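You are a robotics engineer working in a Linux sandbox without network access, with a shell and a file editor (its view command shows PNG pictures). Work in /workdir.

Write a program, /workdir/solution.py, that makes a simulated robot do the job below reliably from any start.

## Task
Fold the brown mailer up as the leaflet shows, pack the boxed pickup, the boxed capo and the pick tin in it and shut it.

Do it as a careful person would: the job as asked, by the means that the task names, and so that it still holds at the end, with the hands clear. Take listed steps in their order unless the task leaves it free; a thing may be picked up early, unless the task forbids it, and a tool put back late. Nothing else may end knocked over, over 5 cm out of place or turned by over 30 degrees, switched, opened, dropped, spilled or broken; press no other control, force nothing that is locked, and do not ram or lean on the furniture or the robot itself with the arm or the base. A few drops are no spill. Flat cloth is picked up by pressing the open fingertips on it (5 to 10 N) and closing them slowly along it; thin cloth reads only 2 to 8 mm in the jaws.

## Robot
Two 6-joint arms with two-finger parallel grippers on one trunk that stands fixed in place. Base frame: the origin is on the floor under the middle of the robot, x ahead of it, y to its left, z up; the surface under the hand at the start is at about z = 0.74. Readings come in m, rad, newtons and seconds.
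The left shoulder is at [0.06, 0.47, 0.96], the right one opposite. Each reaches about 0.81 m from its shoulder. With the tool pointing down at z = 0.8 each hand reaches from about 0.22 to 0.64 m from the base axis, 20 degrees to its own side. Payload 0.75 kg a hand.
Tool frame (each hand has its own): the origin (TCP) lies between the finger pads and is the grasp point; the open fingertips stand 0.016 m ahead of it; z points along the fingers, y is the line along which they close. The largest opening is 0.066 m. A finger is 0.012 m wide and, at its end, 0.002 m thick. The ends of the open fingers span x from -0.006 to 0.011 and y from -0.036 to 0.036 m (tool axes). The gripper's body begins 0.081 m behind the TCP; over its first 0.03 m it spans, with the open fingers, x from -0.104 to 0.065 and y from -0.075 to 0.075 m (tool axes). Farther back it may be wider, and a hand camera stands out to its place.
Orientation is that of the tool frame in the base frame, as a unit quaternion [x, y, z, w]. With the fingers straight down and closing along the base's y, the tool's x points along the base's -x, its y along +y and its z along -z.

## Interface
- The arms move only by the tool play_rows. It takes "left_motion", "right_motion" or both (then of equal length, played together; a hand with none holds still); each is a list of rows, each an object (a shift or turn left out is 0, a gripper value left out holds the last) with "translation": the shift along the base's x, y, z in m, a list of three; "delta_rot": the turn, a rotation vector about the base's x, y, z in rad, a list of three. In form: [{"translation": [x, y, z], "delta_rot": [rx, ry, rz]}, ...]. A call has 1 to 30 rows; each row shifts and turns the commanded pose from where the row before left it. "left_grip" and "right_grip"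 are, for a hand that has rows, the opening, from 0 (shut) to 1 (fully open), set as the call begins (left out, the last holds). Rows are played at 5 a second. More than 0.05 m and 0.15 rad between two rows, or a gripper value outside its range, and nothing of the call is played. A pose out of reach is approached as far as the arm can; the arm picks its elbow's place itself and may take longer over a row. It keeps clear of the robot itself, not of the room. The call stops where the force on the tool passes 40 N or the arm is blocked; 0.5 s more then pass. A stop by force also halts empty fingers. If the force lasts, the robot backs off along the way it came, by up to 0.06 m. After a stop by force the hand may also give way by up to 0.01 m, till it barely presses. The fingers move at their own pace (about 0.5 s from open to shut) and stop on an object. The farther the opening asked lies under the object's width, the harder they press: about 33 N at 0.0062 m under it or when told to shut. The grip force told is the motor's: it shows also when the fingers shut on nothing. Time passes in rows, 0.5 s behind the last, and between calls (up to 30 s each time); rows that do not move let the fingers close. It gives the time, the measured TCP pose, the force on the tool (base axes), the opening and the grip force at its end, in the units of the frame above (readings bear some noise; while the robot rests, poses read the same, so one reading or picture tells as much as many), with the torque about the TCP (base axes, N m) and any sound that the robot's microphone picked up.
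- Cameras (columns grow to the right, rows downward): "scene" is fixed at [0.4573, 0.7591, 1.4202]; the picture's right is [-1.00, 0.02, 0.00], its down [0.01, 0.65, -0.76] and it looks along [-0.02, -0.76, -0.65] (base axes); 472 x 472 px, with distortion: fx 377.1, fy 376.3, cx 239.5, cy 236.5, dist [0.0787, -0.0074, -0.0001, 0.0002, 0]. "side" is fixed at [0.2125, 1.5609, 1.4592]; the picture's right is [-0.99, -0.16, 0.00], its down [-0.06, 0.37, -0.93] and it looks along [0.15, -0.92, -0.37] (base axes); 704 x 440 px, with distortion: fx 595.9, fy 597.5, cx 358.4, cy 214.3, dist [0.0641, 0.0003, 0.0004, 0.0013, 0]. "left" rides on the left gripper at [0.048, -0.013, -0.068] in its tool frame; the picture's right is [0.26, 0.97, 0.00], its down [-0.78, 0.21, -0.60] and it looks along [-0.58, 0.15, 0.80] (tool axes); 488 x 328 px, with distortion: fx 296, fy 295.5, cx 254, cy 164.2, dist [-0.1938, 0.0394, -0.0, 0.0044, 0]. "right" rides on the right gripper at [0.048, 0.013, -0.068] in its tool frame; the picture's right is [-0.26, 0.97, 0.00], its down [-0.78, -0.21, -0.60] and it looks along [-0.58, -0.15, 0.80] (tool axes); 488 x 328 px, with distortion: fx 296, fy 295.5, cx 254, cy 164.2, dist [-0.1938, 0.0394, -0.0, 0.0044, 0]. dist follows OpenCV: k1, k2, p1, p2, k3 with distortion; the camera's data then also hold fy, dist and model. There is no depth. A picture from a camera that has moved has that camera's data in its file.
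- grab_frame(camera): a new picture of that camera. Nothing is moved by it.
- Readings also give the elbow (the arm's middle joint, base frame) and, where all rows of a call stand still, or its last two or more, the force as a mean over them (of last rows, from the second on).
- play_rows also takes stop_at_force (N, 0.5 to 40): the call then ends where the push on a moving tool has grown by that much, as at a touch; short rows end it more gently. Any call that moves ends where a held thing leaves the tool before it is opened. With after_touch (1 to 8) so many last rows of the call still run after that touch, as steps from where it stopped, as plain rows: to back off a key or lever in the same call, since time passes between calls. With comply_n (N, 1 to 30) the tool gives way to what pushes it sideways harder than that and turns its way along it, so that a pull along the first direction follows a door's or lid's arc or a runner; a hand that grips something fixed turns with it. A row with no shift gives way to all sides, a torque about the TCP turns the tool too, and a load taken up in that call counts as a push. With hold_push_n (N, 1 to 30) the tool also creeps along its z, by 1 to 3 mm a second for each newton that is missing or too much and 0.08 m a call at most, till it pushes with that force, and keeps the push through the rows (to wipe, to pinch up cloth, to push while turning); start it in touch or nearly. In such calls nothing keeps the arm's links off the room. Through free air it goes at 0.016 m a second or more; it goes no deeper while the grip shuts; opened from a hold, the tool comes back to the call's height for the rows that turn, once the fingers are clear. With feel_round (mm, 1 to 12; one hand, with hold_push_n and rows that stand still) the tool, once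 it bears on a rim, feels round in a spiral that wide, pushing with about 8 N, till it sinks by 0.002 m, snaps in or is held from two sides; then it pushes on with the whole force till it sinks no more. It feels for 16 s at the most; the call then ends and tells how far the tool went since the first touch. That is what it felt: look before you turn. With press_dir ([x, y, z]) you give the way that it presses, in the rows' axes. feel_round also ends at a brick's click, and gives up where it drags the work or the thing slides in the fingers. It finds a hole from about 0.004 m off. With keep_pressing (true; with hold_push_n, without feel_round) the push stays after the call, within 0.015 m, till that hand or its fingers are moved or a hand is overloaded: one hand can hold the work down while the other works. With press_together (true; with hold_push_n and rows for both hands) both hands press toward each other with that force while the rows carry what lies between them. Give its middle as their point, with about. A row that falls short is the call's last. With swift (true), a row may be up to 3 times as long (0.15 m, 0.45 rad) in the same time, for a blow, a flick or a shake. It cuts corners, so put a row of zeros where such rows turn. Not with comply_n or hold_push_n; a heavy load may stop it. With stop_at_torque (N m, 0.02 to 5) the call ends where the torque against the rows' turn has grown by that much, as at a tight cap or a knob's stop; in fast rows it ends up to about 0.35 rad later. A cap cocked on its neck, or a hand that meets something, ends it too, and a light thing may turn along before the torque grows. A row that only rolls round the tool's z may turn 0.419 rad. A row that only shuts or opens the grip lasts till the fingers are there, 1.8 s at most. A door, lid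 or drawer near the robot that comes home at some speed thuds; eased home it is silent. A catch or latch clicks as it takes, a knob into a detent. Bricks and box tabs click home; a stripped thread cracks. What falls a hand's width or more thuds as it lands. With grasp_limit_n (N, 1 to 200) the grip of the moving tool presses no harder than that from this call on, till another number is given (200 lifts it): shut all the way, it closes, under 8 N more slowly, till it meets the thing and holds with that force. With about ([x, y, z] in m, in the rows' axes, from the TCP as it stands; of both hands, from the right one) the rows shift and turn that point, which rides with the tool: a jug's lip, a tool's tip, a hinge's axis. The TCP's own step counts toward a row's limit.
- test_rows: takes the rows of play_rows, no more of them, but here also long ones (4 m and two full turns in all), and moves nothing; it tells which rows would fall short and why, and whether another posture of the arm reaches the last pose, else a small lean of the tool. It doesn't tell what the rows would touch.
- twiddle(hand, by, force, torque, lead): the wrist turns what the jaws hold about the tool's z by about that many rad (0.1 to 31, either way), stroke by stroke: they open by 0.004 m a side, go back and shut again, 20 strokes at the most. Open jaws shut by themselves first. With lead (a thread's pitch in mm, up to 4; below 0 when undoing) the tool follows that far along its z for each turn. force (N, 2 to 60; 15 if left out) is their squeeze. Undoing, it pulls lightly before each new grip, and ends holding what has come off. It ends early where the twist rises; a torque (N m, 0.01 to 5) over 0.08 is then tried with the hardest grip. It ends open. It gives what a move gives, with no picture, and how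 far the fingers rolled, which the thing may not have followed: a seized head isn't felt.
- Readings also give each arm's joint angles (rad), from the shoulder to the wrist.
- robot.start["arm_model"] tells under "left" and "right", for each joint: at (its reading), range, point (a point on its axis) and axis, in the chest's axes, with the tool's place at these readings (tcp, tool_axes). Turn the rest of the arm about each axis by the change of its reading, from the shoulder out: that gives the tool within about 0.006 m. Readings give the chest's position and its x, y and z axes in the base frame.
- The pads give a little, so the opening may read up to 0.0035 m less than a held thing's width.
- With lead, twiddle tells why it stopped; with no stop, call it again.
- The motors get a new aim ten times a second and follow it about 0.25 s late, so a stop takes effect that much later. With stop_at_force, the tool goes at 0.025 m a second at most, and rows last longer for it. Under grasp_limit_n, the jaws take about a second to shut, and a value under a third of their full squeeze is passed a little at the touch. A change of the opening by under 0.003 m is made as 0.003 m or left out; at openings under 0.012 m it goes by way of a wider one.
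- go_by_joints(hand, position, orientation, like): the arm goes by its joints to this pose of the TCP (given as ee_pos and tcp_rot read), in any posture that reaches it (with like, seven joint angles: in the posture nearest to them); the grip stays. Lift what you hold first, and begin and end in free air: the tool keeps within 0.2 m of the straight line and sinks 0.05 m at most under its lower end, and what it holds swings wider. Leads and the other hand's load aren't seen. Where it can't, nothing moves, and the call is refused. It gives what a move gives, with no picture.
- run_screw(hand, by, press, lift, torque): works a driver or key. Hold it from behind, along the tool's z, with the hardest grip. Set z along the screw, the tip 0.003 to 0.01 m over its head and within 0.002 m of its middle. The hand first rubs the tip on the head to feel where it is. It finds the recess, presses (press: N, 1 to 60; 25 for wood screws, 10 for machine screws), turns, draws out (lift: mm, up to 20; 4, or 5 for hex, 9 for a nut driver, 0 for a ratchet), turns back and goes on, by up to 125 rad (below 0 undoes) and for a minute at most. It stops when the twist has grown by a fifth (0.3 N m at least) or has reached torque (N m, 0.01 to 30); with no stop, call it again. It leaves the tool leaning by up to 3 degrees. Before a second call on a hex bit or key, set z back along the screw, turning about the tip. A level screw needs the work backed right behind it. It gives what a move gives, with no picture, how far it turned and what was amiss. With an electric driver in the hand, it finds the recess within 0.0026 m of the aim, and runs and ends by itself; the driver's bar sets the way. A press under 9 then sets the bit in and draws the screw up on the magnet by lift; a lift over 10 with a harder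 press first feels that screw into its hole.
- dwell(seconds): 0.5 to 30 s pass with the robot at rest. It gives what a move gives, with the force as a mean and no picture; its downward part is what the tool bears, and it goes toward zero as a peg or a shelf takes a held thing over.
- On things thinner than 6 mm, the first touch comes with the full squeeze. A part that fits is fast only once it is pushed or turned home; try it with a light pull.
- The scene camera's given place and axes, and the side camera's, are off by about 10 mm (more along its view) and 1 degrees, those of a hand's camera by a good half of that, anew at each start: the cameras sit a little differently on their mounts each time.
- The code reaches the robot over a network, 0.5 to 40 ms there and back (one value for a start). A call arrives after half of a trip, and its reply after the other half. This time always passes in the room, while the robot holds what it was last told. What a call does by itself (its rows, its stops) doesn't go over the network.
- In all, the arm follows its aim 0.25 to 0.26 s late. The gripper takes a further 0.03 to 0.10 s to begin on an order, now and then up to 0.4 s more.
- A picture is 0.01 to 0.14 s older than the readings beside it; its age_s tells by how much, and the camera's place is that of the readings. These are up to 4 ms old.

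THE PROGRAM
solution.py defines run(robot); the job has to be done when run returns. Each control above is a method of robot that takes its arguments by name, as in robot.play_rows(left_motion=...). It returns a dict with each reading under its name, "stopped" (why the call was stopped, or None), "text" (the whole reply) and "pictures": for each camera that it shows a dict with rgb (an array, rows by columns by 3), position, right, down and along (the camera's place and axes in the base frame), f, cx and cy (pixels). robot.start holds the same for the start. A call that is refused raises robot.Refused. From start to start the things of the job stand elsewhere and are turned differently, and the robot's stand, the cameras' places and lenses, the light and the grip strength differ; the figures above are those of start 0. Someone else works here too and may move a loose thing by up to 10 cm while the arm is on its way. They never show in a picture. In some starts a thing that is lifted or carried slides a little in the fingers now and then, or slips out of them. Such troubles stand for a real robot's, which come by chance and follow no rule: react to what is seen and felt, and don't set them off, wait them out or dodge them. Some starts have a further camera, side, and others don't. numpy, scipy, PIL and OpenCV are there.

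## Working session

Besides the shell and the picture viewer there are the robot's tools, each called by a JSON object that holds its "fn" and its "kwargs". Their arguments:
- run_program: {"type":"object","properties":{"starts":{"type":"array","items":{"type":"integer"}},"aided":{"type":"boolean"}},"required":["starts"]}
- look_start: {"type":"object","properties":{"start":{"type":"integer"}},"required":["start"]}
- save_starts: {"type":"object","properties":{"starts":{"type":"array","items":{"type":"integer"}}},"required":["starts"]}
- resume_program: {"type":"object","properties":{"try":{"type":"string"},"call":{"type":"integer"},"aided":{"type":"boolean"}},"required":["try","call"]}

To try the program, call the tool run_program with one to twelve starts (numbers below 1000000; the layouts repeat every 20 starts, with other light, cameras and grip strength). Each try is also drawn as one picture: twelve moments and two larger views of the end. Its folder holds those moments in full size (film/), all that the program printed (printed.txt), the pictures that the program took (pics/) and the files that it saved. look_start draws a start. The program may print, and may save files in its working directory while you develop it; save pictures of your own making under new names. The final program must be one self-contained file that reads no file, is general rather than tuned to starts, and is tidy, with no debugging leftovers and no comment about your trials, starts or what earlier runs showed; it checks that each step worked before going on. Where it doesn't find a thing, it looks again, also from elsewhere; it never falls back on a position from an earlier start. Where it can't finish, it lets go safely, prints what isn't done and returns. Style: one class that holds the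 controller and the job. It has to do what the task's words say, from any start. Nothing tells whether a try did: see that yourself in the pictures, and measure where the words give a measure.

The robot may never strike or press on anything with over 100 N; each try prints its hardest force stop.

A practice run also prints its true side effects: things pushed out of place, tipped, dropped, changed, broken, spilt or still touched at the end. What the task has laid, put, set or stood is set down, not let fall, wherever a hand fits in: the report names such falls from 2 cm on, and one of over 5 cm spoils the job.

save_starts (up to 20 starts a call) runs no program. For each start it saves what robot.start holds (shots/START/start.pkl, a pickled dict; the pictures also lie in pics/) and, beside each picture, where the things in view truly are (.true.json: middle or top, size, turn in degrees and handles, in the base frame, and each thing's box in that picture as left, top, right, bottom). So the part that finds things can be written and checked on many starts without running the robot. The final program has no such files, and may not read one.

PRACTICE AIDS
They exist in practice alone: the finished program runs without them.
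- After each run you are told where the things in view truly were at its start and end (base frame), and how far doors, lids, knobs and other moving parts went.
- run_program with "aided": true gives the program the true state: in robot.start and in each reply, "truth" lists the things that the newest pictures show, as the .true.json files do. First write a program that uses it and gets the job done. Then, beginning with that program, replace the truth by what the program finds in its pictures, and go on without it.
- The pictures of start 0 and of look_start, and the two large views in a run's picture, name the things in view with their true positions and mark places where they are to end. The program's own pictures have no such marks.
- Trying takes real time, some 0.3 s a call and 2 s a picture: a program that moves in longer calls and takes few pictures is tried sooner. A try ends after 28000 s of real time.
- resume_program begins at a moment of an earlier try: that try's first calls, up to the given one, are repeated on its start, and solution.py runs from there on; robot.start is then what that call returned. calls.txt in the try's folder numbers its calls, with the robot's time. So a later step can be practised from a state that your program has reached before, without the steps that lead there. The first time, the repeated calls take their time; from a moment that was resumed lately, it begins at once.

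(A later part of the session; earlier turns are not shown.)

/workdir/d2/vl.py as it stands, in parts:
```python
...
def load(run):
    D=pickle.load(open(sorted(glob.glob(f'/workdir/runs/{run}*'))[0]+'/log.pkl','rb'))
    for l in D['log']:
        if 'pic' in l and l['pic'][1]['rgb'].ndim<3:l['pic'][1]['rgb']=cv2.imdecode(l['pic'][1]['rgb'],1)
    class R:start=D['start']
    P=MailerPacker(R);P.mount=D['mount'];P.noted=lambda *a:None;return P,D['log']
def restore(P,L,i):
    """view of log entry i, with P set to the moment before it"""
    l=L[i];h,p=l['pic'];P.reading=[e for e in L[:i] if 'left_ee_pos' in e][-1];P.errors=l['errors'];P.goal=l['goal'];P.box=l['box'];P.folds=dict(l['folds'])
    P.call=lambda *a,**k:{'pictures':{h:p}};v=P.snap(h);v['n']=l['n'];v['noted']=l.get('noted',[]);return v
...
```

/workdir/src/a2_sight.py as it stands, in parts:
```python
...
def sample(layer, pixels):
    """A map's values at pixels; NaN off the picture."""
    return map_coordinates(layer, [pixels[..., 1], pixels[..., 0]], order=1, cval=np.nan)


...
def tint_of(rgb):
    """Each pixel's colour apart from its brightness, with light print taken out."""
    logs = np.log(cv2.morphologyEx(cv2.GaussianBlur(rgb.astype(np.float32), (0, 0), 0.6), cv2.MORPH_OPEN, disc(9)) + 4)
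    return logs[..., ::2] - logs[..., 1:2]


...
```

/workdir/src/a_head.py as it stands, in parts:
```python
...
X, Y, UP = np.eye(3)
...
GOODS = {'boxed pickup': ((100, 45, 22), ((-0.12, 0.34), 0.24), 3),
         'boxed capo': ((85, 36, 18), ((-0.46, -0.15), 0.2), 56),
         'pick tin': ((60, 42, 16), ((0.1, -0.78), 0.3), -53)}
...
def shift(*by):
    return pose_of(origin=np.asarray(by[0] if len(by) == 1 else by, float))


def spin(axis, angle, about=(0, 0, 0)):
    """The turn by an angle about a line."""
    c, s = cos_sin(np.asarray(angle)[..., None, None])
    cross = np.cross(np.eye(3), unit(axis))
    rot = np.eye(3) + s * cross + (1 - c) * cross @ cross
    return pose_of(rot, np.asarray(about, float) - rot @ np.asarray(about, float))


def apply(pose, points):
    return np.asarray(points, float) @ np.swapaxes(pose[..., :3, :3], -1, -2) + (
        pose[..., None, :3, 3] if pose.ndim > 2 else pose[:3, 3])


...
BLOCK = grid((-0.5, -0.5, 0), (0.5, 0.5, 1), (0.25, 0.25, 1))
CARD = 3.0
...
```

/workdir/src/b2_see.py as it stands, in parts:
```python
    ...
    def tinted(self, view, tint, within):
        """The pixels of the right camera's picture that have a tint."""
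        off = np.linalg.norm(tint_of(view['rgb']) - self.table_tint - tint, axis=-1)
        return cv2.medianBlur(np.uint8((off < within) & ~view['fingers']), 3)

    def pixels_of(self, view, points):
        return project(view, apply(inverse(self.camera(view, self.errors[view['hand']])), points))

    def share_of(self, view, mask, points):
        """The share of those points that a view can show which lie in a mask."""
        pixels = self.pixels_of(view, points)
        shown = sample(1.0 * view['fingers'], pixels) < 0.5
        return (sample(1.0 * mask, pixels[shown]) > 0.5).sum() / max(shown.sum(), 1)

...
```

```bash
cd /workdir; cat src/b2_see.py
```

```text
    # ---- fitting the mailer's shape to pictures

    def view_from(self, hand, pose, picture):
        """A picture of a hand's camera, with all that is needed to fit the mailer to it."""
        other = OTHER[hand]
        return dict(picture, hand=hand, joints=self.joints(hand, pose), key=object(),
                    arm=self.arm_points(other, self.tip(other), self.width(other)))

    def snap(self, hand):
        self.wait(0.5)
        picture = self.call('grab_frame', camera=hand)['pictures'][hand]
        view = self.view_from(hand, camera_of(picture) @ inverse(self.mount[hand]), picture)
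        view['brightness'] = brightness_of(view['rgb'])
        dark = view['brightness'] < 0.42
        self.blind[hand] += 0.25 * (dark - self.blind[hand])
        view['fingers'] = cv2.dilate(np.uint8(dark & (self.blind[hand] > 0.75)), np.ones((5, 5))) > 0
        view['warmth'] = np.where(view['fingers'], np.nan, warmth_of(view['rgb']))
        return view

    def camera(self, view, errors, shake=np.zeros(6)):
        """Where a camera truly was, given its arm's errors: six of the joints and six of the mount."""
        hand = view['hand']
        return self.chain(hand, view['joints'] + errors[:6])[0] @ self.mount[hand] @ nudge(errors[6:] + shake)

    def belief(self):
        """All that is taken to be known, in the form that the fits work on."""
        return {'spot': spot_of(self.box), **{hand: self.errors[hand].copy() for hand in HANDS},
                **{panel: np.array([float(angle)]) for panel, angle in self.folds.items()}}

    def believe(self, state):
        self.seen, self.box = state, on_table(*state['spot'])
        self.folds = {panel: state[panel][0] for panel in PANELS}

    def seen_panels(self, view, state):
        """The poses of all panels, and last of the fingertips, in a camera's axes."""
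        hand = view['hand']
        camera = self.camera(view, state[hand], state.get(view['key'], np.zeros(6)))
        panels = inverse(camera) @ on_table(*state['spot']) @ stacked_poses(tuple(state[panel][0] for panel in PANELS))
        return np.vstack([panels, inverse(self.mount[hand] @ nudge(state[hand][6:]))[None]])

    def outline(self, view, state):
        """The edge points that a view should show: panel, place on it, pixel and outward direction in the picture."""
        poses = self.seen_panels(view, state)
        if 'arm' in view:
            panels, points, along, out = skyline(poses)
        else:
            panels, points, along, out = finger_edges()
            along, out = along @ poses[-1, :3, :3].T, out @ poses[-1, :3, :3].T
        rays = placed(poses, panels, points)
        pixels = project(view, rays)
        normals = unit((project(view, rays + along) - pixels)[:, ::-1] * (1, -1) + 1e-9)
        normals *= np.sign((normals * (project(view, rays + out) - pixels)).sum(1))[:, None]
        keep = np.flatnonzero(in_frame(view, pixels) & (rays[:, 2] > 30))
        if 'arm' in view:
            keep = keep[unhidden(rays[keep], apply(inverse(self.camera(view, state[view['hand']])), view['arm']))]
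        return panels[keep], points[keep], pixels[keep], normals[keep]

    def slopes(self, view, state, spreads, panels, points, pixels, normals):
        """How far each edge point moves outward in the picture when an unknown changes by its spread."""
        columns = []
        for name, spread in spreads.items():
            for change in np.diag(spread) / 100:
                moved = pixels
                if name in (view['hand'], view['key'], 'spot', *PANELS):
                    changed = {**state, name: state.get(name, 0) + change}
                    moved = project(view, placed(self.seen_panels(view, changed), panels, points))
                columns.append(((moved - pixels) * normals).sum(1) * 100)
        return np.array(columns).T

    def fit(self, views, state, spreads, reaches=(24, 14, 8, 5, 4), shake=1):
        """Change the unknowns, each within about its spread, until the edges match the pictures."""
        spreads = {**spreads, **{view['key']: shake * CAMERA_SHAKE for view in views}}
        state = {**{view['key']: np.zeros(6) for view in views}, **state}
        usual = {name: state[name] * (name in ('spot', *PANELS)) for name in spreads}
        scale, ends = np.concatenate(list(spreads.values())), np.cumsum([len(spread) for spread in spreads.values()])
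        change = np.concatenate([state[name] - usual[name] for name in spreads]) / scale
        for reach in reaches:
            slopes, gaps = [], []
            for view in views:
                outline = self.outline(view, state)
                gap, _ = find_edges(view['warmth'], *outline[2:], reach)
                slopes.append(self.slopes(view, state, spreads, *(part[~np.isnan(gap)] for part in outline)))
                gaps.append(gap[~np.isnan(gap)])
            slopes, gaps, step = np.vstack(slopes), np.concatenate(gaps), np.zeros(len(scale))
            for width in np.geomspace(reach, max(reach / 5, 0.8), 6):
                weights = 1 / (1 + ((gaps - slopes @ step) / width) ** 2) ** 2 / (EDGE_NOISE ** 2 + width ** 2)
                knowledge = slopes.T @ (slopes * weights[:, None]) + np.eye(len(scale))
                step = np.linalg.solve(knowledge, slopes.T @ (weights * gaps) - change)
            change += step
            state.update({name: usual[name] + part for name, part in zip(spreads, np.split(change * scale, ends))})
        doubt = np.sqrt(np.diag(np.linalg.inv(knowledge))) * scale
        return state, dict(zip(spreads, np.split(doubt, ends)))

    def on_bare_table(self, view, state, panels, points):
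        """Which edge points have the middle of the table behind them."""
        camera = self.camera(view, state[view['hand']])
        rays = placed(self.seen_panels(view, state), panels, points) @ camera[:3, :3].T
        behind = camera[:2, 3] + rays[:, :2] * (camera[2, 3] - TABLE) / np.maximum(-rays[:, 2:], 1)
        return ((behind > BARE_TABLE[0]) & (behind < BARE_TABLE[1])).all(1)

    def agreement(self, views, state, panel=None, within=2.5):
        """For each edge point that can be seen, of the mailer or of one panel, whether the picture has an edge there."""
        agreed = []
        for view in views:
            panels, points, pixels, normals = self.outline(view, state)
            gap, seen = find_edges(view['warmth'], pixels, normals, int(within) + 1)
            lit = sample(view['brightness'], pixels + 6 * normals) > 0.3
            seen &= (abs(gap) < within) | (lit & self.on_bare_table(view, state, panels, points))
            agreed += list((abs(gap) < within)[seen & (np.isin(panels, BRANCHES[panel]) if panel else True)])
        return np.array(agreed, float)

    def search(self, view, state):
        """The three spots near the believed one at which the mailer's skyline would best part card from table."""
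        poses = self.seen_panels(view, state)
        panels, points, _, out = (part[::3] for part in skyline(poses))
        eye, scores = inverse(self.camera(view, state[view['hand']])), []
        pairs = apply(inverse(eye @ on_table(*state['spot'])), np.vstack([placed(poses, panels, points) + far * out for far in (-11, 11)]))
        spots = state['spot'] + grid(-SEARCH_SPAN, SEARCH_SPAN, np.array([12, 12, 3.5]))
        for some in np.array_split(spots, 60):
            inside, outside = np.split(sample(view['warmth'], project(view, apply(eye @ on_table(*some.T), pairs))), 2, axis=1)
            scores.append(np.nansum(np.clip(inside - outside, -0.07, 0.07) - 0.015, axis=1))
        scores = np.concatenate(scores)
        for _ in range(3):
            best = spots[scores.argmax()]
            scores[(abs(spots - best) < (30, 30, 10)).all(1)] = -np.inf
            yield best

    def scan(self, views, state, panels):
        """The state with the angles for some folds that suit the pictures best."""
        ranges = [np.arange(-3.0, GREATEST_FOLDS.get(panel.split()[-1], 115), 4.5) for panel in panels]
        states = [{**state, **dict(zip(panels, np.transpose([angles])))} for angles in itertools.product(*ranges)]
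        return max(states, key=lambda state: (self.agreement(views, state, within=4) - 0.5).sum())

    def recognise(self, views, spreads, unsure=(), shake=1):
        """The state that explains some views, and its doubts; None if there is none."""
        belief = self.belief()
        for spot in itertools.chain([belief['spot']], self.search(views[-1], belief)):
            state, doubt = self.fit(views, {**belief, 'spot': spot}, spreads, shake=shake)
            for panel in unsure:
                agreed = self.agreement(views, state, panel)
                if len(agreed) > 5 and not mostly(agreed, 5):
                    chain = [panel] + [child for child in unsure if PANELS[child][0] == panel][:1]
                    state, doubt = self.fit(views, self.scan(views, state, chain), spreads, (8, 5, 4))
            if all(mostly(self.agreement([view], state), 30) for view in views):
                return state, doubt
        return None

    # ---- looking

    def would_tell(self, view, state, spreads):
        """What a view would tell about some unknowns, in units of their spreads, and from how many edge points."""
        outline = panels, points, pixels, _ = self.outline(view, state)
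        good = (sample(self.blind[view['hand']], pixels) < 0.5) & self.on_bare_table(view, state, panels, points)
        slopes = self.slopes(view, state, {**spreads, view['key']: 2 * CAMERA_SHAKE}, *(part[good] for part in outline))
        told = slopes.T @ slopes / (2 * EDGE_NOISE) ** 2
        return told[:-6, :-6] - told[:-6, -6:] @ np.linalg.solve(told[-6:, -6:] + np.eye(6), told[-6:, :-6]), good.sum()

    def vantages(self, hand, targets, distances, steepest=48):
        """Free poses, drawn by chance, from which a hand's camera looks down at one of some points."""
        obstacles = self.obstacles(hand)
        for _ in range(3000):
            bearing, toward = self.random.uniform(0, 360, 2)
            pose = hand_pose((0, 0, 0), bearing, self.random.uniform(0, 55), toward)
            camera = pose @ self.mount[hand]
            if -camera[2, 2] < cos_sin(steepest)[1]:
                continue
            pose[:3, 3] = self.random.choice(targets) - apply(camera, (0, 0, self.random.uniform(*distances)))
            points = apply(pose, gripper_points(OPEN))
            if (points[:, 2].min() > TABLE + 70 and (points[:, :2] @ FREE_SPACE[:, :2].T < FREE_SPACE[:, 2]).all()
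                    and (pose @ self.mount[hand])[0, 3] > PLATFORM_EDGE + 35 and self.slack(hand, pose[None]) > 0.1
                    and obstacles.query(self.arm_points(hand, pose, OPEN), distance_upper_bound=45)[0].min() > 40):
                yield pose

    def view(self, hand, spreads, wanted, views, far=False):
        """Take the picture that adds most to what some views tell about the wanted unknowns."""
        state = self.belief()
        known = sum((self.would_tell(view, state, spreads)[0] for view in views), np.eye(sum(map(len, spreads.values()))))
        weights = np.concatenate([np.full(len(spread), (name in wanted) / len(spread)) for name, spread in spreads.items()])
        card = self.card_points()

        def worth(pose):
            view = self.view_from(hand, pose, self.robot.start['pictures'][hand])
            view['joints'] -= self.errors[hand][:6]
            told, count = self.would_tell(view, state, spreads)
            doubts = np.diag(np.linalg.inv(known + told))
            way = abs(view['joints'] - self.read_joints(hand)) @ (1, 1, 1, 0.4, 0.4, 0.3)
            return (1.5 if far else 0.7) * np.log(1 + min(count, 300 if far else 130)) - weights @ np.log(doubts) - way / 5

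        poses = list(itertools.islice(self.vantages(hand, (card + card.mean(0)) / 2, (340, 470) if far else (210, 380)), 40))
        if not poses:
            raise Trouble(f'the {hand} hand has no room to look from')
        self.travel(hand, max(poses, key=worth), grip=OPEN)
        return self.snap(hand)

    def look(self, hand, steady=False):
        """Find where the mailer lies and how its panels stand; if it has lain steady, it should be near where it was."""
        before, views, lost, unsure = spot_of(self.box), [], False, [panel for panel in PANELS if panel in self.unsure]
        for _ in range(6):
            spreads = {'spot': SPOT_SPREAD / (3 if steady else 1), **self.fold_spreads(unsure)}
            view = self.view(hand, spreads, ('spot', *unsure), views, lost)
            views, doubt, lost = self.take_in(view, views, spreads, unsure)
            if doubt and (doubt['spot'] < (2.2, 2.2, 1)).all() and all(
                    doubt[panel] < 4 and mostly(self.agreement(views, self.seen, panel), 5) for panel in unsure):
                break
        if not views:
            raise Trouble('the mailer is not to be seen')
        self.unsure.clear()
        if steady and not self.lies_at(before, SPOT_SPREAD):
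            self.look(hand)

    def take_in(self, view, views, spreads, unsure):
        """Fit a new view together with earlier ones, else alone; gives the views now believed, their doubts, and if it is lost."""
        for some in ([views + [view]] if views else []) + [[view]]:
            found = self.recognise(some, spreads, unsure)
            self.noted(some, found, unsure)  #DEV
            if found and (len(some) > len(views) or len(views) < 2 or not self.lies_at(found[0]['spot'], (15, 15, 5))):
                self.believe(found[0])
                return some, found[1], False
        return views, None, not found

    def fold_spreads(self, unsure):
        """How far the panels may stand from their believed angles; those that were worked on may stand anyhow."""
        numbers = {number for panel, angle in self.folds.items() if abs(angle) > 4 or panel in unsure for number in BRANCHES[panel]}
        walled = self.folds['left inner'] > 45
        return {panel: np.array([12.0 if panel in unsure else 2.5 if walled else 5.0]) for number, panel in enumerate(PANELS)
                if number in (BRANCHES['lid'] if walled else numbers) and 'inner' not in panel}

    def calibrate(self, count):
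        """Learn the errors of the arms and their cameras from many views of the flat blank."""
        spreads = {'spot': np.array([20, 20, 6.0]), **dict.fromkeys(HANDS, ARM_ERRORS)}
        for _ in range(3):
            views, fingers = [], []
            for hand in HANDS:
                own = []
                for _ in range(count + 5):
                    view = self.view(hand, spreads, [hand], views + own, far=not own)
                    found = self.recognise([view], {'spot': spreads['spot']}, shake=12)
                    self.noted([view], found)  #DEV
                    if found:
                        view['floor'] = self.seen_panels(view, found[0])[0]
                        own.append(view)
                        self.believe(found[0])
                    if len(own) == count:
                        break
                else:
                    raise Trouble('the blank is not to be seen')
                views += own
                fingers.append(dict(own[0], key=object(), warmth=-0.2 * np.median([view['brightness'] for view in own], 0)))
                del fingers[-1]['arm']
                self.park(hand)
            if self.reconcile(views, fingers, spreads):
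                return
        raise Trouble('the views of the blank do not agree')

    def reconcile(self, views, fingers, spreads):
        """Fit the arms' errors to views that each have been fitted alone; tells whether all of them then agree."""
        state = self.belief()
        for view in views:
            off = inverse(self.camera(view, state[view['hand']] * (np.arange(12) < 6))) @ self.box @ inverse(view['floor'])
            state[view['key']] = np.r_[off[:3, 3], turn_between(np.eye(4), off)] - state[view['hand']][6:]
        state, _ = self.fit(views, state, spreads, (6, 8, 5))
        state, doubt = self.fit(views + fingers, state, spreads, (12, 8, 5, 3))
        shakes = [np.linalg.norm(state[view['key']] / CAMERA_SHAKE) for view in views]
        self.calibrated(views, fingers, state, doubt, shakes)  #DEV
        if max(shakes) > 9 or not all(mostly(self.agreement([view], state), 20) for view in views):
            return False
        self.believe(state)
        self.table_tint = np.nanmedian([self.tint_around(view, state) for view in views if view['hand'] == 'right'], 0)
        for hand in HANDS:
            self.errors[hand] = state[hand]
            self.resume(hand, self.sent[hand])
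        return True

    def tint_around(self, view, state):
        _, _, pixels, normals = self.outline(view, state)
        return [np.nanmedian(sample(layer + 0 * view['warmth'], pixels + 8 * normals)) for layer in np.moveaxis(tint_of(view['rgb']), -1, 0)]

    # ---- seeing the goods

    def tinted(self, view, tint, within):
        """The pixels of the right camera's picture that have a tint."""
        off = np.linalg.norm(tint_of(view['rgb']) - self.table_tint - tint, axis=-1)
        return cv2.medianBlur(np.uint8((off < within) & ~view['fingers']), 3)

    def pixels_of(self, view, points):
        return project(view, apply(inverse(self.camera(view, self.errors[view['hand']])), points))

    def share_of(self, view, mask, points):
        """The share of those points that a view can show which lie in a mask."""
        pixels = self.pixels_of(view, points)
        shown = sample(1.0 * view['fingers'], pixels) < 0.5
        return (sample(1.0 * mask, pixels[shown]) > 0.5).sum() / max(shown.sum(), 1)

    def fit_block(self, view, hull, size):
        """The pose of a block that best fills a convex outline in a picture, and how many mm the outline is off."""
        camera = self.camera(view, self.errors['right'])
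        lens = np.array([[view['f'], 0, view['cx']], [0, view['fy'], view['cy']], [0, 0, 1]])
        rays = np.c_[cv2.undistortPoints(hull.astype(float), lens, view['dist'])[:, 0], np.ones(len(hull))] @ camera[:3, :3].T
        eye, top = camera[:3, 3], TABLE + BOARD + size[2]
        ways = np.array(cos_sin(np.arange(0, 360, 10)))

        def reach(rays):
            """How far what lies along some rays extends each way, at the height of the block's top."""
            return ((eye[:2] + rays[:, :2] * (eye[2] - top) / np.maximum(-rays[:, 2:], 0.01)) @ ways).max(0)

        def gaps(spot):
            gaps = reach(apply(shift(BOARD * UP) @ on_table(*spot), BLOCK * size) - eye) - seen
            return gaps - np.clip(gaps.mean(), -2, 4)

        seen = reach(rays)
        middle = ways @ seen / 18
        best = least_squares(gaps, min(((*middle, yaw) for yaw in range(0, 180, 15)), key=lambda spot: gaps(spot).std()), loss='soft_l1')
        return shift(BOARD * UP) @ on_table(*best.x), abs(best.fun).mean()

    def good_in(self, view, name, tolerance):
        """The pose and the size of one of the goods, which may also lie on its side, if a view shows it."""
        (length, width, height), (tint, within), _ = GOODS[name]
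        mask, found = self.tinted(view, tint, within), []
        for hull in hulls_of(mask):
            for size, handicap in (((length, width, height), 0), ((length, height, width), 1.2)):
                pose, off = self.fit_block(view, hull, size)
                around = apply(pose, (BLOCK * np.add(size, (44, 44, 0)))[(BLOCK[:, 2] > 0) & (abs(BLOCK[:, :2]).max(1) > 0.4)])
                if off + handicap < tolerance and np.hypot(*pose[:2, 3]) < 800 and self.share_of(view, mask, around) < 0.2:
                    found.append((off + handicap, pose, size))
        self.noted_good(view, name, found)  #DEV
        return min(found, key=lambda one: one[0])[1:] if found else None

    def peer(self, points, distances):
        """Take a steep picture with the right camera that shows as many of some points as can be."""
        card, picture = self.box @ stacked_poses(tuple(self.folds.values())), self.robot.start['pictures']['right']

        def worth(pose):
            eye = inverse(pose @ self.mount['right'] @ nudge(self.errors['right'][6:]))
            rays = apply(eye, points)
            hidden = cv2.dilate(self.blind['right'], np.ones((25, 25)))
            shown = (sample(hidden, project(picture, rays)) < 0.5) & in_frame(picture, project(picture, rays), 20)
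            way = abs(self.joints('right', pose) - self.read_joints('right')) @ (1, 1, 1, 0.4, 0.4, 0.3)
            return 20 * (shown & ~on_card(eye @ card, rays, 0.98)).mean() - 2 * eye[2, 2] - way / 2

        middle = points.mean(0) + self.random.normal(0, 25, (50, 3))
        poses = list(itertools.islice(self.vantages('right', middle, distances, 55), 60))
        if not poses:
            raise Trouble('the right hand has no room to look from')
        self.travel('right', max(poses, key=worth), grip=OPEN)
        return self.snap('right')

    def find_good(self, name, last=None):
        """Look for one of the goods from near where it was last seen, else all over the table."""
        areas = iter(GOODS_AREAS)
        for _ in range(12):
            if last:
                last, before = self.good_in(self.peer(apply(last[0], BLOCK * np.add(last[1], (20, 20, 0))), (180, 250)), name, 3.2), last
                if last and np.linalg.norm((last[0] - before[0])[:3, 3]) < 25:
                    return last
            elif area := next(areas, None):
                last = self.good_in(self.peer(apply(on_table(*area, 0), BLOCK * (200, 200, 0)), (300, 430)), name, 6)
        raise Trouble(f'the {name} is not to be seen')
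```

```bash
cd /workdir; cat src/a2_sight.py
```

```text
# Pictures.
def nudge(by):
    """A small shift (mm) and turn (rad)."""
    return pose_of(cv2.Rodrigues(np.array(by[3:6], float))[0], by[:3])


def camera_of(picture):
    rot = Rotation.from_matrix(np.c_[picture['right'], picture['down'], picture['along']]).as_matrix()
    return pose_of(rot, np.array(picture['position']) * 1000)


def project(picture, points):
    """The pixels of points that are given in the camera's axes."""
    x, y = np.moveaxis(points[..., :2] / np.maximum(points[..., 2:], 1), -1, 0)
    k1, k2, p1, p2, k3 = picture['dist']
    r = np.minimum(x * x + y * y, 2)
    grow = 1 + r * (k1 + r * (k2 + r * k3))
    return np.stack([picture['f'] * (x * grow + 2 * p1 * x * y + p2 * (r + 2 * x * x)) + picture['cx'],
                     picture['fy'] * (y * grow + p1 * (r + 2 * y * y) + 2 * p2 * x * y) + picture['cy']], -1)


def sample(layer, pixels):
    """A map's values at pixels; NaN off the picture."""
    return map_coordinates(layer, [pixels[..., 1], pixels[..., 0]], order=1, cval=np.nan)


def in_frame(picture, pixels, margin=6):
    return ((pixels > margin) & (pixels < np.subtract(picture['rgb'].shape[1::-1], margin))).all(-1)


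def disc(size):
    return cv2.getStructuringElement(cv2.MORPH_ELLIPSE, (size, size))


def warmth_of(rgb):
    """How much redder than blue each pixel is, which tells card from table; NaN on the black grippers."""
    red, green, blue = np.moveaxis(cv2.GaussianBlur(rgb.astype(np.float32), (0, 0), 0.8), -1, 0)
    total = red + green + blue
    light = np.percentile(total, 75)
    black = ((total < 0.42 * light) & (red - blue < 0.1 * total + 4)).astype(np.uint8)
    black = cv2.dilate(cv2.morphologyEx(black, cv2.MORPH_OPEN, np.ones((5, 5))), np.ones((5, 5)))
    return np.where(black, np.nan, (red - blue) / (total + 12))


def brightness_of(rgb):
    grey = cv2.GaussianBlur(rgb.astype(np.float32), (0, 0), 0.8).sum(-1)
    return np.minimum(grey / np.percentile(grey, 75), 1)


def tint_of(rgb):
    """Each pixel's colour apart from its brightness, with light print taken out."""
    logs = np.log(cv2.morphologyEx(cv2.GaussianBlur(rgb.astype(np.float32), (0, 0), 0.6), cv2.MORPH_OPEN, disc(9)) + 4)
    return logs[..., ::2] - logs[..., 1:2]


def hulls_of(mask):
    """The convex outlines of a mask's patches, alone and together with their neighbours."""
    for gap in (5, 25):
        count, groups = cv2.connectedComponents(cv2.dilate(mask, disc(gap)))
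        for group in range(1, count):
            pixels = cv2.findNonZero(np.uint8(groups == group) * mask)
            hull = cv2.convexHull(pixels)
            if 400 < cv2.contourArea(hull) < len(pixels) * 7:
                yield hull


def sides_of(outline):
    """The corners of a convex outline, its sides and their outward normals."""
    corners = cv2.convexHull(np.array(outline, np.float32))[:, 0].astype(float)
    sides = np.roll(corners, -1, 0) - corners
    return corners, sides, unit(sides[:, ::-1] * (1, -1))


def rim_points():
    """Points along the sides of all panels: their panel's number, their place and their outward direction."""
    found = [(number, (*(corner + part * side), CARD / 2), (*normal, 0))
             for number, sides in enumerate(PANEL_SIDES) for corner, side, normal in zip(*sides)
             for count in [int(np.hypot(*side) / 5)] for part in (np.arange(count) + 0.5) / max(count, 1)]
    return [np.array(column) for column in zip(*found)]


PANEL_SIDES = [sides_of(panel[3]) for panel in PANELS.values()]
RIM_PANEL, RIM_POINT, RIM_OUTWARD = rim_points()


def on_card(poses, rays, within=np.inf):
    """Which rays from the origin meet one of the panels at these poses, within a part of their length."""
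    met = np.zeros(rays.shape[:-1], bool)
    for pose, (corners, _, normals) in zip(poses, PANEL_SIDES):
        eye, ways = -pose[:3, 3] @ pose[:3, :3], rays @ pose[:3, :3]
        far = (CARD / 2 - eye[2]) / (ways[..., 2:] + 1e-12)
        inside = (eye + far * ways)[..., :2] @ normals.T < (corners * normals).sum(1) + 1
        met |= inside.all(-1) & (far[..., 0] > 0) & (far[..., 0] < within)
    return met


def placed(poses, panels, points):
    return np.einsum('nij,nj->ni', poses[panels, :3, :3], points) + poses[panels, :3, 3]


def skyline(poses):
    """The points at which panels at these poses stand out against what is behind them, seen from the origin.

    Gives each one's panel, its place on that panel, and the directions along the edge and away from it.
    """
    rot, rays = poses[RIM_PANEL, :3, :3], placed(poses, RIM_PANEL, RIM_POINT)
    outward = np.einsum('nij,nj->ni', rot, RIM_OUTWARD)
    along = np.cross(outward, rot[:, :, 2])
    out = unit(np.cross(along, rays))
    out *= np.sign((out * outward).sum(1))[:, None]
    points = RIM_POINT + np.sign((out * rot[:, :, 2]).sum(1))[:, None] * UP * CARD / 2
    rays = unit(placed(poses, RIM_PANEL, points))
    keep = (abs((along * rays).sum(1)) < 0.97) & ~on_card(poses, rays + np.multiply.outer((0.007, 0.02), out)).any(0)
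    return RIM_PANEL[keep], points[keep], along[keep], out[keep]


def finger_edges():
    """The same for the open fingers as their camera sees them; they count as one more panel."""
    found = []
    for side in (-1, 1):
        for start, way, length, out in (((-3.5, 32.8, 0), (-0.349, 0.095, -1), 34, (-1, -1, 0)),
                                        ((6.25, 34.95, 0), (0.209, 0.419, -1), 34, (1, 0, 1)),
                                        ((-3.5, 32.8, 0), (1, 0, 0), 9.5, (0, -1, 1))):
            found += [np.array([np.add(start, np.multiply(way, step)), way, out]) * (1, side, 1)
                      for step in np.arange(1.5, length - 1, 0.7)]
    return np.full(len(found), len(PANELS)), *np.swapaxes(found, 0, 1)


def unhidden(rays, blockers):
    depth = blockers @ unit(rays).T
    return ~(((blockers ** 2).sum(1)[:, None] - depth ** 2 < 100) & (depth > 30) & (depth < np.linalg.norm(rays, axis=1))).any(0)


def find_edges(warmth, pixels, normals, reach):
    """How far along each normal the card ends (NaN where it does not), and whether the place can be seen at all."""
    steps = np.arange(-reach - 4, reach + 5)
    lines = sample(warmth, pixels[:, None] + steps[:, None] * normals[:, None])
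    drop = np.nan_to_num(lines[:, :-6] + lines[:, 1:-5] + 2 * lines[:, 2:-4] - 2 * lines[:, 4:-2] - lines[:, 5:-1] - lines[:, 6:]) / 4
    before, peak, after = drop[:, :-2], drop[:, 1:-1], drop[:, 2:]
    scores = np.minimum(peak, 0.1) * (peak >= np.maximum(before, after)) * (peak > 0.045) / (1 + (steps[4:-4] / reach) ** 2)
    best = np.arange(len(lines)), scores.argmax(1)
    fine = (before - after)[best] / np.minimum(2 * (before + after - 2 * peak)[best], -1e-9)
    return np.where(scores[best] > 0, steps[4:-4][best[1]] + fine, np.nan), ~np.isnan(lines[:, reach:reach + 9]).any(1)


def mostly(agreed, least):
    return len(agreed) >= least and agreed.mean() > 0.7
```

```bash
cd /workdir; ls runs | tail -14; ls runs/070_start415*/ | head -30; cat d2/dry.py; cat d2/sheet.py; cat tmp/g1.py
```

```text
069_start318
069_start319
070_start400
070_start401
070_start402
070_start404
070_start406
070_start408
070_start409
070_start412
070_start414
070_start415
070_start416
070_start417
calls.txt
ck_0.pkl
ck_1.pkl
ck_10.pkl
ck_11.pkl
ck_12.pkl
ck_13.pkl
ck_14.pkl
ck_15.pkl
ck_16.pkl
ck_17.pkl
ck_2.pkl
ck_3.pkl
ck_4.pkl
ck_5.pkl
ck_6.pkl
ck_7.pkl
ck_8.pkl
ck_9.pkl
film
film.png
log.pkl
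out.txt
pics
printed.txt
solution.py
"""dry run of the job: reach slack, hand-hand and hand-card clearance.  args: [from to] [dx dy dyaw]"""
import sys,pickle,json,glob,numpy as np,traceback,cv2,collections
sys.path.insert(0,'/workdir/d2')
from vl import *
import vl
vl.G['BEYOND_REACH']=-99
def grid6(a,b,c,d,e,f,s=9):
    return np.stack(np.meshgrid(*[np.linspace(p,q,max(2,int(abs(q-p)/s)+1)) for p,q in((a,b),(c,d),(e,f))]),-1).reshape(-1,3)
_C={}
def parts(w):
    w=round(w/2)*2
    if w not in _C:
        P={}
        for g,n in((1,'f+'),(-1,'f-')):
            P[n]=np.vstack([grid6(-3.5-26.5*min(1,d/64),8.5+18.5*min(1,d/64),g*w/2,g*(w/2+2+min(d,64)*.3),16-d,16-d) for d in np.arange(0,91,6)])
        P['rail']=grid6(-25,25,-76,76,-75,-102);P['cam']=grid6(38,62,-34,34,-68,-92);P['house']=grid6(-115,-25,-30,30,-90,-137);P['wrist']=grid6(-30,30,-35,35,-102,-230,14)
        _C[w]=(np.vstack(list(P.values()))-[2.5,0,16],np.array([k for k,v in P.items() for _ in v]))
    return _C[w]
def edges(o):
    o=cv2.convexHull(np.array(o,np.float32))[:,0].astype(float);d=np.roll(o,-1,0)-o;n=unit(np.c_[d[:,1],-d[:,0]]);return n,(n*o).sum(1)
ED={k:edges(v[3]) for k,v in PANELS.items()}
def clear(folds,pose,w,lim=10,skip=()):
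    P,N=parts(w);P=apply(pose,P);out={}
    for n,T in panel_poses(folds).items():
        if n is None or n in skip or (abs(T-np.eye(4)).max()<.02):continue
        Q=apply(inverse(T),P);d=np.hypot(np.maximum(0,(Q[:,:2]@ED[n][0].T-ED[n][1]).max(1)),np.maximum(0,abs(Q[:,2]-1.5)-1.5));i=d.argmin()
        if d[i]<lim:out[N[i]+':'+brief(n)]=round(d[i])
    m=np.char.str_len(N)>2;i=P[m,2].argmin()
    if P[m][i,2]<lim:out[N[m][i]+':table']=round(P[m][i,2])
    return out
def apart(a,wa,b,wb):
    (P,N),(Q,M)=parts(wa),parts(wb);d,i=cKDTree(apply(a,P)).query(apply(b,Q));j=d.argmin();return round(d[j]),str(N[i[j]]),str(M[j])
SKIP=('move','move_hands','play','order','<dictcomp>','<module>','succeeds')
class Dry(MailerPacker):
    rec=[];w={'left':66,'right':66};n=0;line=[];now={};off=np.zeros(3);watch=None
    def call(s,control,**k):s.n+=1;return {'stopped':None}
    adrift=set()
    def go_home(s,h):s.goal[h]=s.sent[h]=hand_pose((330,-300*SIDE[h],950),180);s.push[h]=np.zeros(3)
    def tip(s,h):return s.goal[h]
    def width(s,h):return s.w[h]
    def touch_down(s,h,pose,within=0):s.move(h,pose);return pose
    def move_hands(s,ways,**k):
        if k.get('grip') is not None:
            for h in ways:s.w[h]=54 if (k.get('squeeze') or 200)<5 and k['grip']>10 else 42 if k.get('squeeze')==14 else max(k['grip'],1)
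        super().move_hands(ways,**k)
    def order(s,h,pose,push):
        s.goal[h],s.push[h]=pose,push;st=[f.name for f in traceback.extract_stack() if f.filename=='<string>' and f.name not in SKIP]
        s.rec.append(dict(tag='/'.join(st[:3])+('~' if 'travel' in st else ''),h=h,goal=dict(s.goal),w=dict(s.w),box=s.box,folds=dict(s.folds)));return pose
    def turn(s,hand,panel,fold,angle,step=7):
        for a in np.linspace(s.folds[fold],angle,int(abs(angle-s.folds[fold])/step)+2)[1:]:
            grip=inverse(s.on_panel(panel,np.eye(4)))@s.goal[hand];s.folds[fold]=a;s.move(hand,s.on_panel(panel,grip))
    def carry(s,h,spot):super().carry(h,np.array(spot)+s.off)
    def lies_at(s,spot,within=0):return (abs(spot_of(s.box)-spot-s.off)<1).all()
    def latch(s,h,p):s.move(h,p,shift(-8*UP)@p,grip=9);s.pinching.add(h)
    def peek(s,*a):pass
    def noted_good(s,*a):pass
    def look(s,h,steady=0):s.park(h);s.unsure.clear()
    def expect(s,h,*a):s.look(h)
    def survey(s):s.box=on_table(*FLAT_SPOT+s.off)
    def pack(s,name):
        if not s.lies_at(PACK_SPOT):s.bring_by_wall(PACK_SPOT);s.let_go('right',30,70)
        s.park('left');s.w['right']=GOODS[name][0][1];s.place(name,GOODS[name][0])
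def fresh(n=13):
    class R:start=pickle.load(open(f'/workdir/shots/{n}/start.pkl','rb'));Refused=KeyError
    d=Dry(R);d.reading=dict(d.reading)
    for h in HANDS:d.go_home(h)
    return d
def report(d,rec,every=2,full=True):
    S=collections.OrderedDict()
    for r in rec:S.setdefault((r['tag'],r['h']),[]).append(r)
    for (tag,h),R in S.items():
        sl=d.slack(h,np.array([r['goal'][h] for r in R])[:,None]).min();ap=(99,);cl={}
        for r in (R[::every]+R[-1:])*full:
            a,b=r['goal']['left'],r['goal']['right']
            if np.linalg.norm((a-b)[:3,3])<380:ap=min(ap,apart(a,r['w']['left'],b,r['w']['right']))
            if not tag.endswith(('carry','drag','slide','bring')):
              for k,v in clear(r['folds'],inverse(r['box'])@r['goal'][h],r['w'][h]).items():
                if k[0]!='f' or '~' in tag:cl[k]=min(v,cl.get(k,99))
        if sl<(.03 if full else 0) or ap[0]<25 or cl:print(tag,h[0],f'slack {sl:.2f}' if sl<.03 else '',ap if ap[0]<25 else '',' '.join(f'{k}={v}' for k,v in cl.items()))
if __name__=='__main__':
    d=fresh();A=[int(a) for a in sys.argv[1:]];d.off=np.array(A[2:] or [0,0,0])
    for i,(what,step) in enumerate(d.steps().items()):
        if A and i>A[1]:break
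        d.rec=[];step()
        if not A or i>=A[0]:report(d,d.rec,full=not A[2:])
    print('calls',d.n)
import sys,pickle,cv2,numpy as np,glob
run=sorted(glob.glob(f'/workdir/runs/{sys.argv[1]}*'))[0]
L=pickle.load(open(run+'/log.pkl','rb'))['log']
P=[(f"{l['n']} {l.get('tag','')}",)+l['pic']+(l['box'],l['n']) for l in L if 'pic' in l]
if len(sys.argv)<3:print([(p[0],p[1][:2]) for p in P]);sys.exit()
N=[int(i) for i in sys.argv[2].split(',')] if ':' not in sys.argv[2] else range(*map(int,sys.argv[2].split(':')))
sel=[p for p in P if p[4] in N]
sys.path.insert(0,'/workdir/dev');from vis0 import proj
out=[];W,H=480,340;span=float(sys.argv[3]) if len(sys.argv)>3 else .55
for tag,c,p,box,_ in sel:
    im=(p['rgb'] if p['rgb'].ndim==3 else cv2.imdecode(p['rgb'],1))[...,::-1]
    if c in('left','right'):im=cv2.resize(cv2.rotate(im,cv2.ROTATE_180),(W,322));im=np.vstack([im,np.zeros((H-322,W,3),np.uint8)])
    else:
        ce=box[:3,3]/1000+box[:3,1]*.03+[0,0,.06]
        u=proj(p,ce);k=W/(span*p['f']/np.linalg.norm(ce-p['position']))
        im=cv2.warpAffine(im,np.array([[k,0,W/2-k*u[0]],[0,k,H/2-k*u[1]]]),(W,H),flags=cv2.INTER_CUBIC)
    im=(255*(im/255.)**.75).astype(np.uint8);cv2.putText(im,f'{tag} {c}',(4,H-6),0,.55,(0,255,255),2);out.append(im)
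n=min(3 if len(out)in(5,6,9) else 4,len(out))
while len(out)%n:out.append(out[0]*0)
cv2.imwrite('/workdir/tmp/a.png',np.vstack([np.hstack(out[i:i+n]) for i in range(0,len(out),n)]))
import sys,pickle,glob,numpy as np
np.set_printoptions(precision=0,suppress=True,linewidth=200)
for s in sys.argv[1:]:
  L=pickle.load(open(glob.glob(f'runs/{s}')[0]+'/log.pkl','rb'))['log'];print(s)
  for n in ('boxed pickup','boxed capo','pick tin'):
    last=None;out=[]
    for l in L:
        T={t['name']:t for t in l.get('truth') or []}
        if 'brown mailer' not in T: continue
        m=T['brown mailer'];a=np.radians(m['yaw']);R=np.array([[np.cos(a),np.sin(a)],[-np.sin(a),np.cos(a)]])
        if n in T and T[n]['centre'][2]<.757:
                p=R@(np.subtract(T[n]['centre'],m['centre'])[:2])*1000
                if np.abs(p).max()<90 and (last is None or np.abs(p-last).max()>2.5): last=p;out.append(f"{l['n']}{[w for w in l['where'] if w not in('move','move_hands','play','call','peek','snap','wait','travel','view')][-1]}:{p}{(T[n]['yaw']-m['yaw'])%180:.0f}")
    print('  ',' '.join(out[-7:]))
```

```bash
cd /workdir; cat d2/vl.py | head -40; for s in 414 415 412; do echo == $s; tail -12 runs/070_start$s/printed.txt | cut -c1-400; done; grep -n "no fit\|good \|TROUBLE" runs/070_start414/out.txt
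```

```text
import sys,pickle,glob,numpy as np,time
G={};exec(''.join(open(f).read() for f in sorted(glob.glob('/workdir/src/*.py'),key=lambda f:(f.split('/')[-1][0],f.split('/')[-1][1]!='_',f))),G);globals().update(G)
np.set_printoptions(precision=1,suppress=True,linewidth=200)
def brief(n): return ''.join(w[0] for w in n.split()).upper() if ' ' in n else n[0].upper()
def load(run):
    D=pickle.load(open(sorted(glob.glob(f'/workdir/runs/{run}*'))[0]+'/log.pkl','rb'))
    for l in D['log']:
        if 'pic' in l and l['pic'][1]['rgb'].ndim<3:l['pic'][1]['rgb']=cv2.imdecode(l['pic'][1]['rgb'],1)
    class R:start=D['start']
    P=MailerPacker(R);P.mount=D['mount'];P.noted=lambda *a:None;return P,D['log']
def restore(P,L,i):
    """view of log entry i, with P set to the moment before it"""
    l=L[i];h,p=l['pic'];P.reading=[e for e in L[:i] if 'left_ee_pos' in e][-1];P.errors=l['errors'];P.goal=l['goal'];P.box=l['box'];P.folds=dict(l['folds'])
    P.call=lambda *a,**k:{'pictures':{h:p}};v=P.snap(h);v['n']=l['n'];v['noted']=l.get('noted',[]);return v
def pics(L):return [i for i,l in enumerate(L) if 'pic' in l and l['pic'][0] in HANDS]
def at(P,L,n):return restore(P,L,[i for i in pics(L) if L[i]['n']>=n][0])
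def state_of(v):
    N=v['noted'][-1];st=dict(N['state'])
    if N['shake'] is not None:st[v['key']]=N['shake']
    return st
def draw(P,v,st,txt='',k=1):
    im=cv2.resize(np.ascontiguousarray(v['rgb'][...,::-1]),None,fx=k,fy=k,interpolation=cv2.INTER_CUBIC)
    im[cv2.resize(np.isnan(v['warmth']).astype(np.uint8),None,fx=k,fy=k)>0,0]=90
    if st:
      pa,pt,px,no=P.outline(v,st);gap,seen=find_edges(v['warmth'],px,no,3)
      for u,g,s in zip(px,gap,seen):cv2.circle(im,tuple((((u+.5)*k-.5)*16).astype(int).tolist()),18,(0,255,0) if abs(g)<2.5 else (0,0,255) if s else (255,200,0),-1,cv2.LINE_AA,4)
    im=np.ascontiguousarray(im[::-1,::-1]);cv2.putText(im,txt,(4,im.shape[0]-6),0,.5,(0,255,255),1);return im
def sheet(ims,n=3):
    while len(ims)%n:ims.append(ims[0]*0)
    cv2.imwrite('/workdir/tmp/a.png',np.vstack([np.hstack(ims[i:i+n]) for i in range(0,len(ims),n)]))
if __name__=='__main__':
    ims=[]
    for a in sys.argv[1:]:
        run,ns=a.split(':');P,L=load(run)
        for n in ns.split(','):
            v=at(P,L,int(n));ims.append(draw(P,v,state_of(v) if v['noted'] else P.belief(),f"{run} {v['n']} {v['hand']}"))
    sheet(ims,3 if len(ims)!=4 else 2)
== 414
TROUBLE 448 the arm was stopped: stopped in row 22 (left hand): the force on the tool passed its limit at 40 N (the readings are from after the stop); the commanded pose is now the measured one ['right_hook', 'fold_up', 'fold_flat', 'push_over']
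TROUBLE 481 the arm was stopped: stopped in row 14 (left hand): the force on the tool passed its limit at 40 N (the readings are from after the stop); the commanded pose is now the measured one ['right_hook', 'fold_up', 'fold_flat', 'push_over']
TROUBLE 992 the pick tin is not in its place ['pack']
TROUBLE 1042 something is in the way beside the pick tin ['pack', 'pick']
TROUBLE 1085 something is in the way beside the pick tin ['pack', 'pick']
last done: packing the boxed capo cpu 47
== 415
TROUBLE 809 the arm was stopped: stopped in row 8 (right hand): the held thing left the tool; the commanded pose is now the measured one ['pack', 'place', 'travel', 'move']
last done: shutting the lid cpu 47
== 412
TROUBLE 811 the arm was stopped: stopped in row 4 (right hand): the held thing left the tool; the commanded pose is now the measured one ['pack', 'pick', 'move', 'move_hands']
TROUBLE 818 the arm was stopped: stopped in row 2 (right hand): the force on the tool passed its limit at 40 N (the readings are from after the stop); the commanded pose is now the measured one ['clear_hands', 'set_down', 'touch_down', 'move']
WRONG 892 boxed capo [-10.5   1.2 179.5]
last done: shutting the lid cpu 49
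66:TROUBLE 448 the arm was stopped: stopped in row 22 (left hand): the force on the tool passed its limit at 40 N (the readings are from after the stop); the commanded pose is now the measured one ['right_hook', 'fold_up', 'fold_flat', 'push_over']
71:TROUBLE 481 the arm was stopped: stopped in row 14 (left hand): the force on the tool passed its limit at 40 N (the readings are from after the stop); the commanded pose is now the measured one ['right_hook', 'fold_up', 'fold_flat', 'push_over']
157:864 good boxed pickup 2 off 2.1 z 749 (100, 22, 45) e [-8.2 -2.2  0.2]
158:868 good boxed pickup 2 off 0.8 z 749 (100, 45, 22) e [-0.3  0.7  0.5]
163:903 no fit boxed pickup in box [ 1.1  4.3 89. ] 0.754 0
165:910 good boxed capo 4 off 2.8 z 749 (85, 36, 18) e [ 2.2  1.8 -0.1]
166:914 good boxed capo 2 off 0.5 z 749 (85, 36, 18) e [0.6 0.2 0.1]
171:948 no fit boxed capo in box [57.1  0.9 90. ] 0.752 0
173:955 good pick tin 4 off 1.0 z 749 (60, 42, 16) e [0.1 2.2 2. ]
174:959 good pick tin 2 off 0.7 z 749 (60, 42, 16) e [1.4 2.2 1.8]
179:992 no fit pick tin in box [-52.6   2.1  90. ] 0.751 0
181:TROUBLE 992 the pick tin is not in its place ['pack']
184:1013 no fit pick tin in box [-52.6   2.1  90. ] 0.751 0
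185:1017 no fit pick tin in box [-52.6   2.1  90. ] 0.751 0
186:1022 no fit pick tin in box [-52.6   2.1  90. ] 0.751 0
187:1026 good pick tin 2 off 3.8 z 749 (60, 42, 16) e [-19.3 -37.3 -84.4]
188:1030 good pick tin 2 off 1.5 z 749 (60, 42, 16) e [ 1.1 -1.8  0.4]
189:1034 good pick tin 2 off 1.4 z 749 (60, 42, 16) e [ 1.3 -5.1 -1.2]
191:TROUBLE 1042 something is in the way beside the pick tin ['pack', 'pick']
194:1063 no fit pick tin in box [-52.8   2.2  90. ] 0.751 0
195:1067 no fit pick tin in box [-52.8   2.2  90. ] 0.751 0
196:1071 no fit pick tin in box [-52.8   2.2  90. ] 0.751 0
197:1075 good pick tin 4 off 1.9 z 749 (60, 42, 16) e [-3.   2.5 -3.5]
198:1079 good pick tin 1 off 2.7 z 749 (60, 42, 16) e [ 0.4 -1.4  8.1]
200:TROUBLE 1085 something is in the way beside the pick tin ['pack', 'pick']
```

```bash
cd /workdir; cat > tmp/tin.py <<'E'
import sys,glob;sys.path.insert(0,'d2')
from vl import *
np.set_printoptions(precision=2,suppress=True,linewidth=200)
for run in sys.argv[1:]:
    P,L=load(run)
    ck=pickle.load(open(glob.glob(f'runs/{run}*/ck_0.pkl')[0],'rb'));P.table_tint=ck['table_tint'];P.blind=ck['blind']
    for i,l in enumerate(L):
        if 'good' in l and l['where'][-3:-1]==['peer','snap'] and 'find_good' not in l['where']:
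            name=l['good'][0];v=restore(P,L,i);out=[]
            for n,(size,(tint,within),x) in GOODS.items():
                top=apply(P.box@shift(x,0,CARD)@spin(UP,90),(BLOCK*size*(.6,.6,1))[BLOCK[:,2]>0])
                px=P.pixels_of(v,top);T=tint_of(v['rgb'])-P.table_tint
                t=np.nanmedian(np.c_[sample(T[...,0],px),sample(T[...,1],px)],0);b=np.nanmedian(sample(v['rgb'].sum(-1)/3.,px))
                if n==name or n=='pick tin': out.append(f"{n[-4:]} {t} b{b:.0f} sh{P.share_of(v,cv2.dilate(P.tinted(v,tint,within),np.ones((15,15))),top):.2f}")
            print(run[-3:],l['n'],' | '.join(out))
E
python tmp/tin.py 070_start401 070_start404 070_start408 070_start409 070_start412 070_start414 070_start415 070_start417 2>&1 | grep -v Warn
```

```text
(no output)
```

```bash
cd /workdir; sed -i "s/if 'good' in l and l\['where'\]\[-3:-1\]==\['peer','snap'\] and/if 'good' in l and/" tmp/tin.py; python tmp/tin.py 070_start401 070_start404 070_start408 070_start409 070_start412 070_start414 070_start415 070_start417 2>&1 | grep -v Warn
```

```text
401 902 ckup [0.02 0.02] b104 sh0.80 |  tin [ 0.17 -0.26] b92 sh0.04
401 948 capo [-0.29 -0.16] b116 sh1.00 |  tin [ 0.19 -0.27] b70 sh0.16
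401 996  tin [ 0.17 -1.09] b71 sh0.84
404 845 ckup [0.02 0.02] b50 sh1.00 |  tin [ 0.25 -0.36] b37 sh0.00
404 890 capo [-0.28 -0.15] b109 sh1.00 |  tin [ 0.17 -0.25] b87 sh0.00
404 934  tin [ 0.11 -0.88] b138 sh1.00
408 876 ckup [-0.05  0.1 ] b62 sh0.96 |  tin [ 0.17 -0.25] b90 sh0.00
408 920 capo [-0.48 -0.19] b103 sh1.00 |  tin [ 0.17 -0.25] b90 sh0.00
408 964  tin [ 0.1  -0.73] b125 sh1.00
409 918 ckup [-0.05  0.09] b80 sh0.80 |  tin [ 0.17 -0.27] b111 sh0.00
409 970 capo [-0.42 -0.16] b121 sh1.00 |  tin [ 0.19 -0.3 ] b44 sh0.24
409 1018  tin [ 0.17 -1.21] b63 sh0.76
412 881 ckup [-0.04  0.13] b79 sh1.00 |  tin [ 0.18 -0.25] b71 sh0.00
412 928 capo [-0.4  -0.14] b79 sh1.00 |  tin [ 0.2  -0.29] b44 sh0.00
412 974  tin [ 0.19 -1.07] b47 sh0.96
414 903 ckup [0.01 0.04] b86 sh0.88 |  tin [ 0.18 -0.27] b83 sh0.00
414 948 capo [-0.4  -0.22] b51 sh1.00 |  tin [ 0.3  -0.44] b24 sh0.71
414 992  tin [ 0.27 -1.43] b43 sh0.36
415 901 ckup [-0.02  0.1 ] b96 sh1.00 |  tin [ 0.18 -0.25] b99 sh0.00
415 950 capo [-0.4  -0.14] b92 sh1.00 |  tin [ 0.18 -0.27] b76 sh0.00
415 997  tin [ 0.1  -0.71] b132 sh1.00
417 912 ckup [0.01 0.06] b94 sh0.96 |  tin [ 0.16 -0.25] b94 sh0.00
417 968 capo [-0.41 -0.16] b127 sh1.00 |  tin [ 0.19 -0.28] b36 sh0.18
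417 1017  tin [ 0.1  -0.82] b116 sh1.00
```

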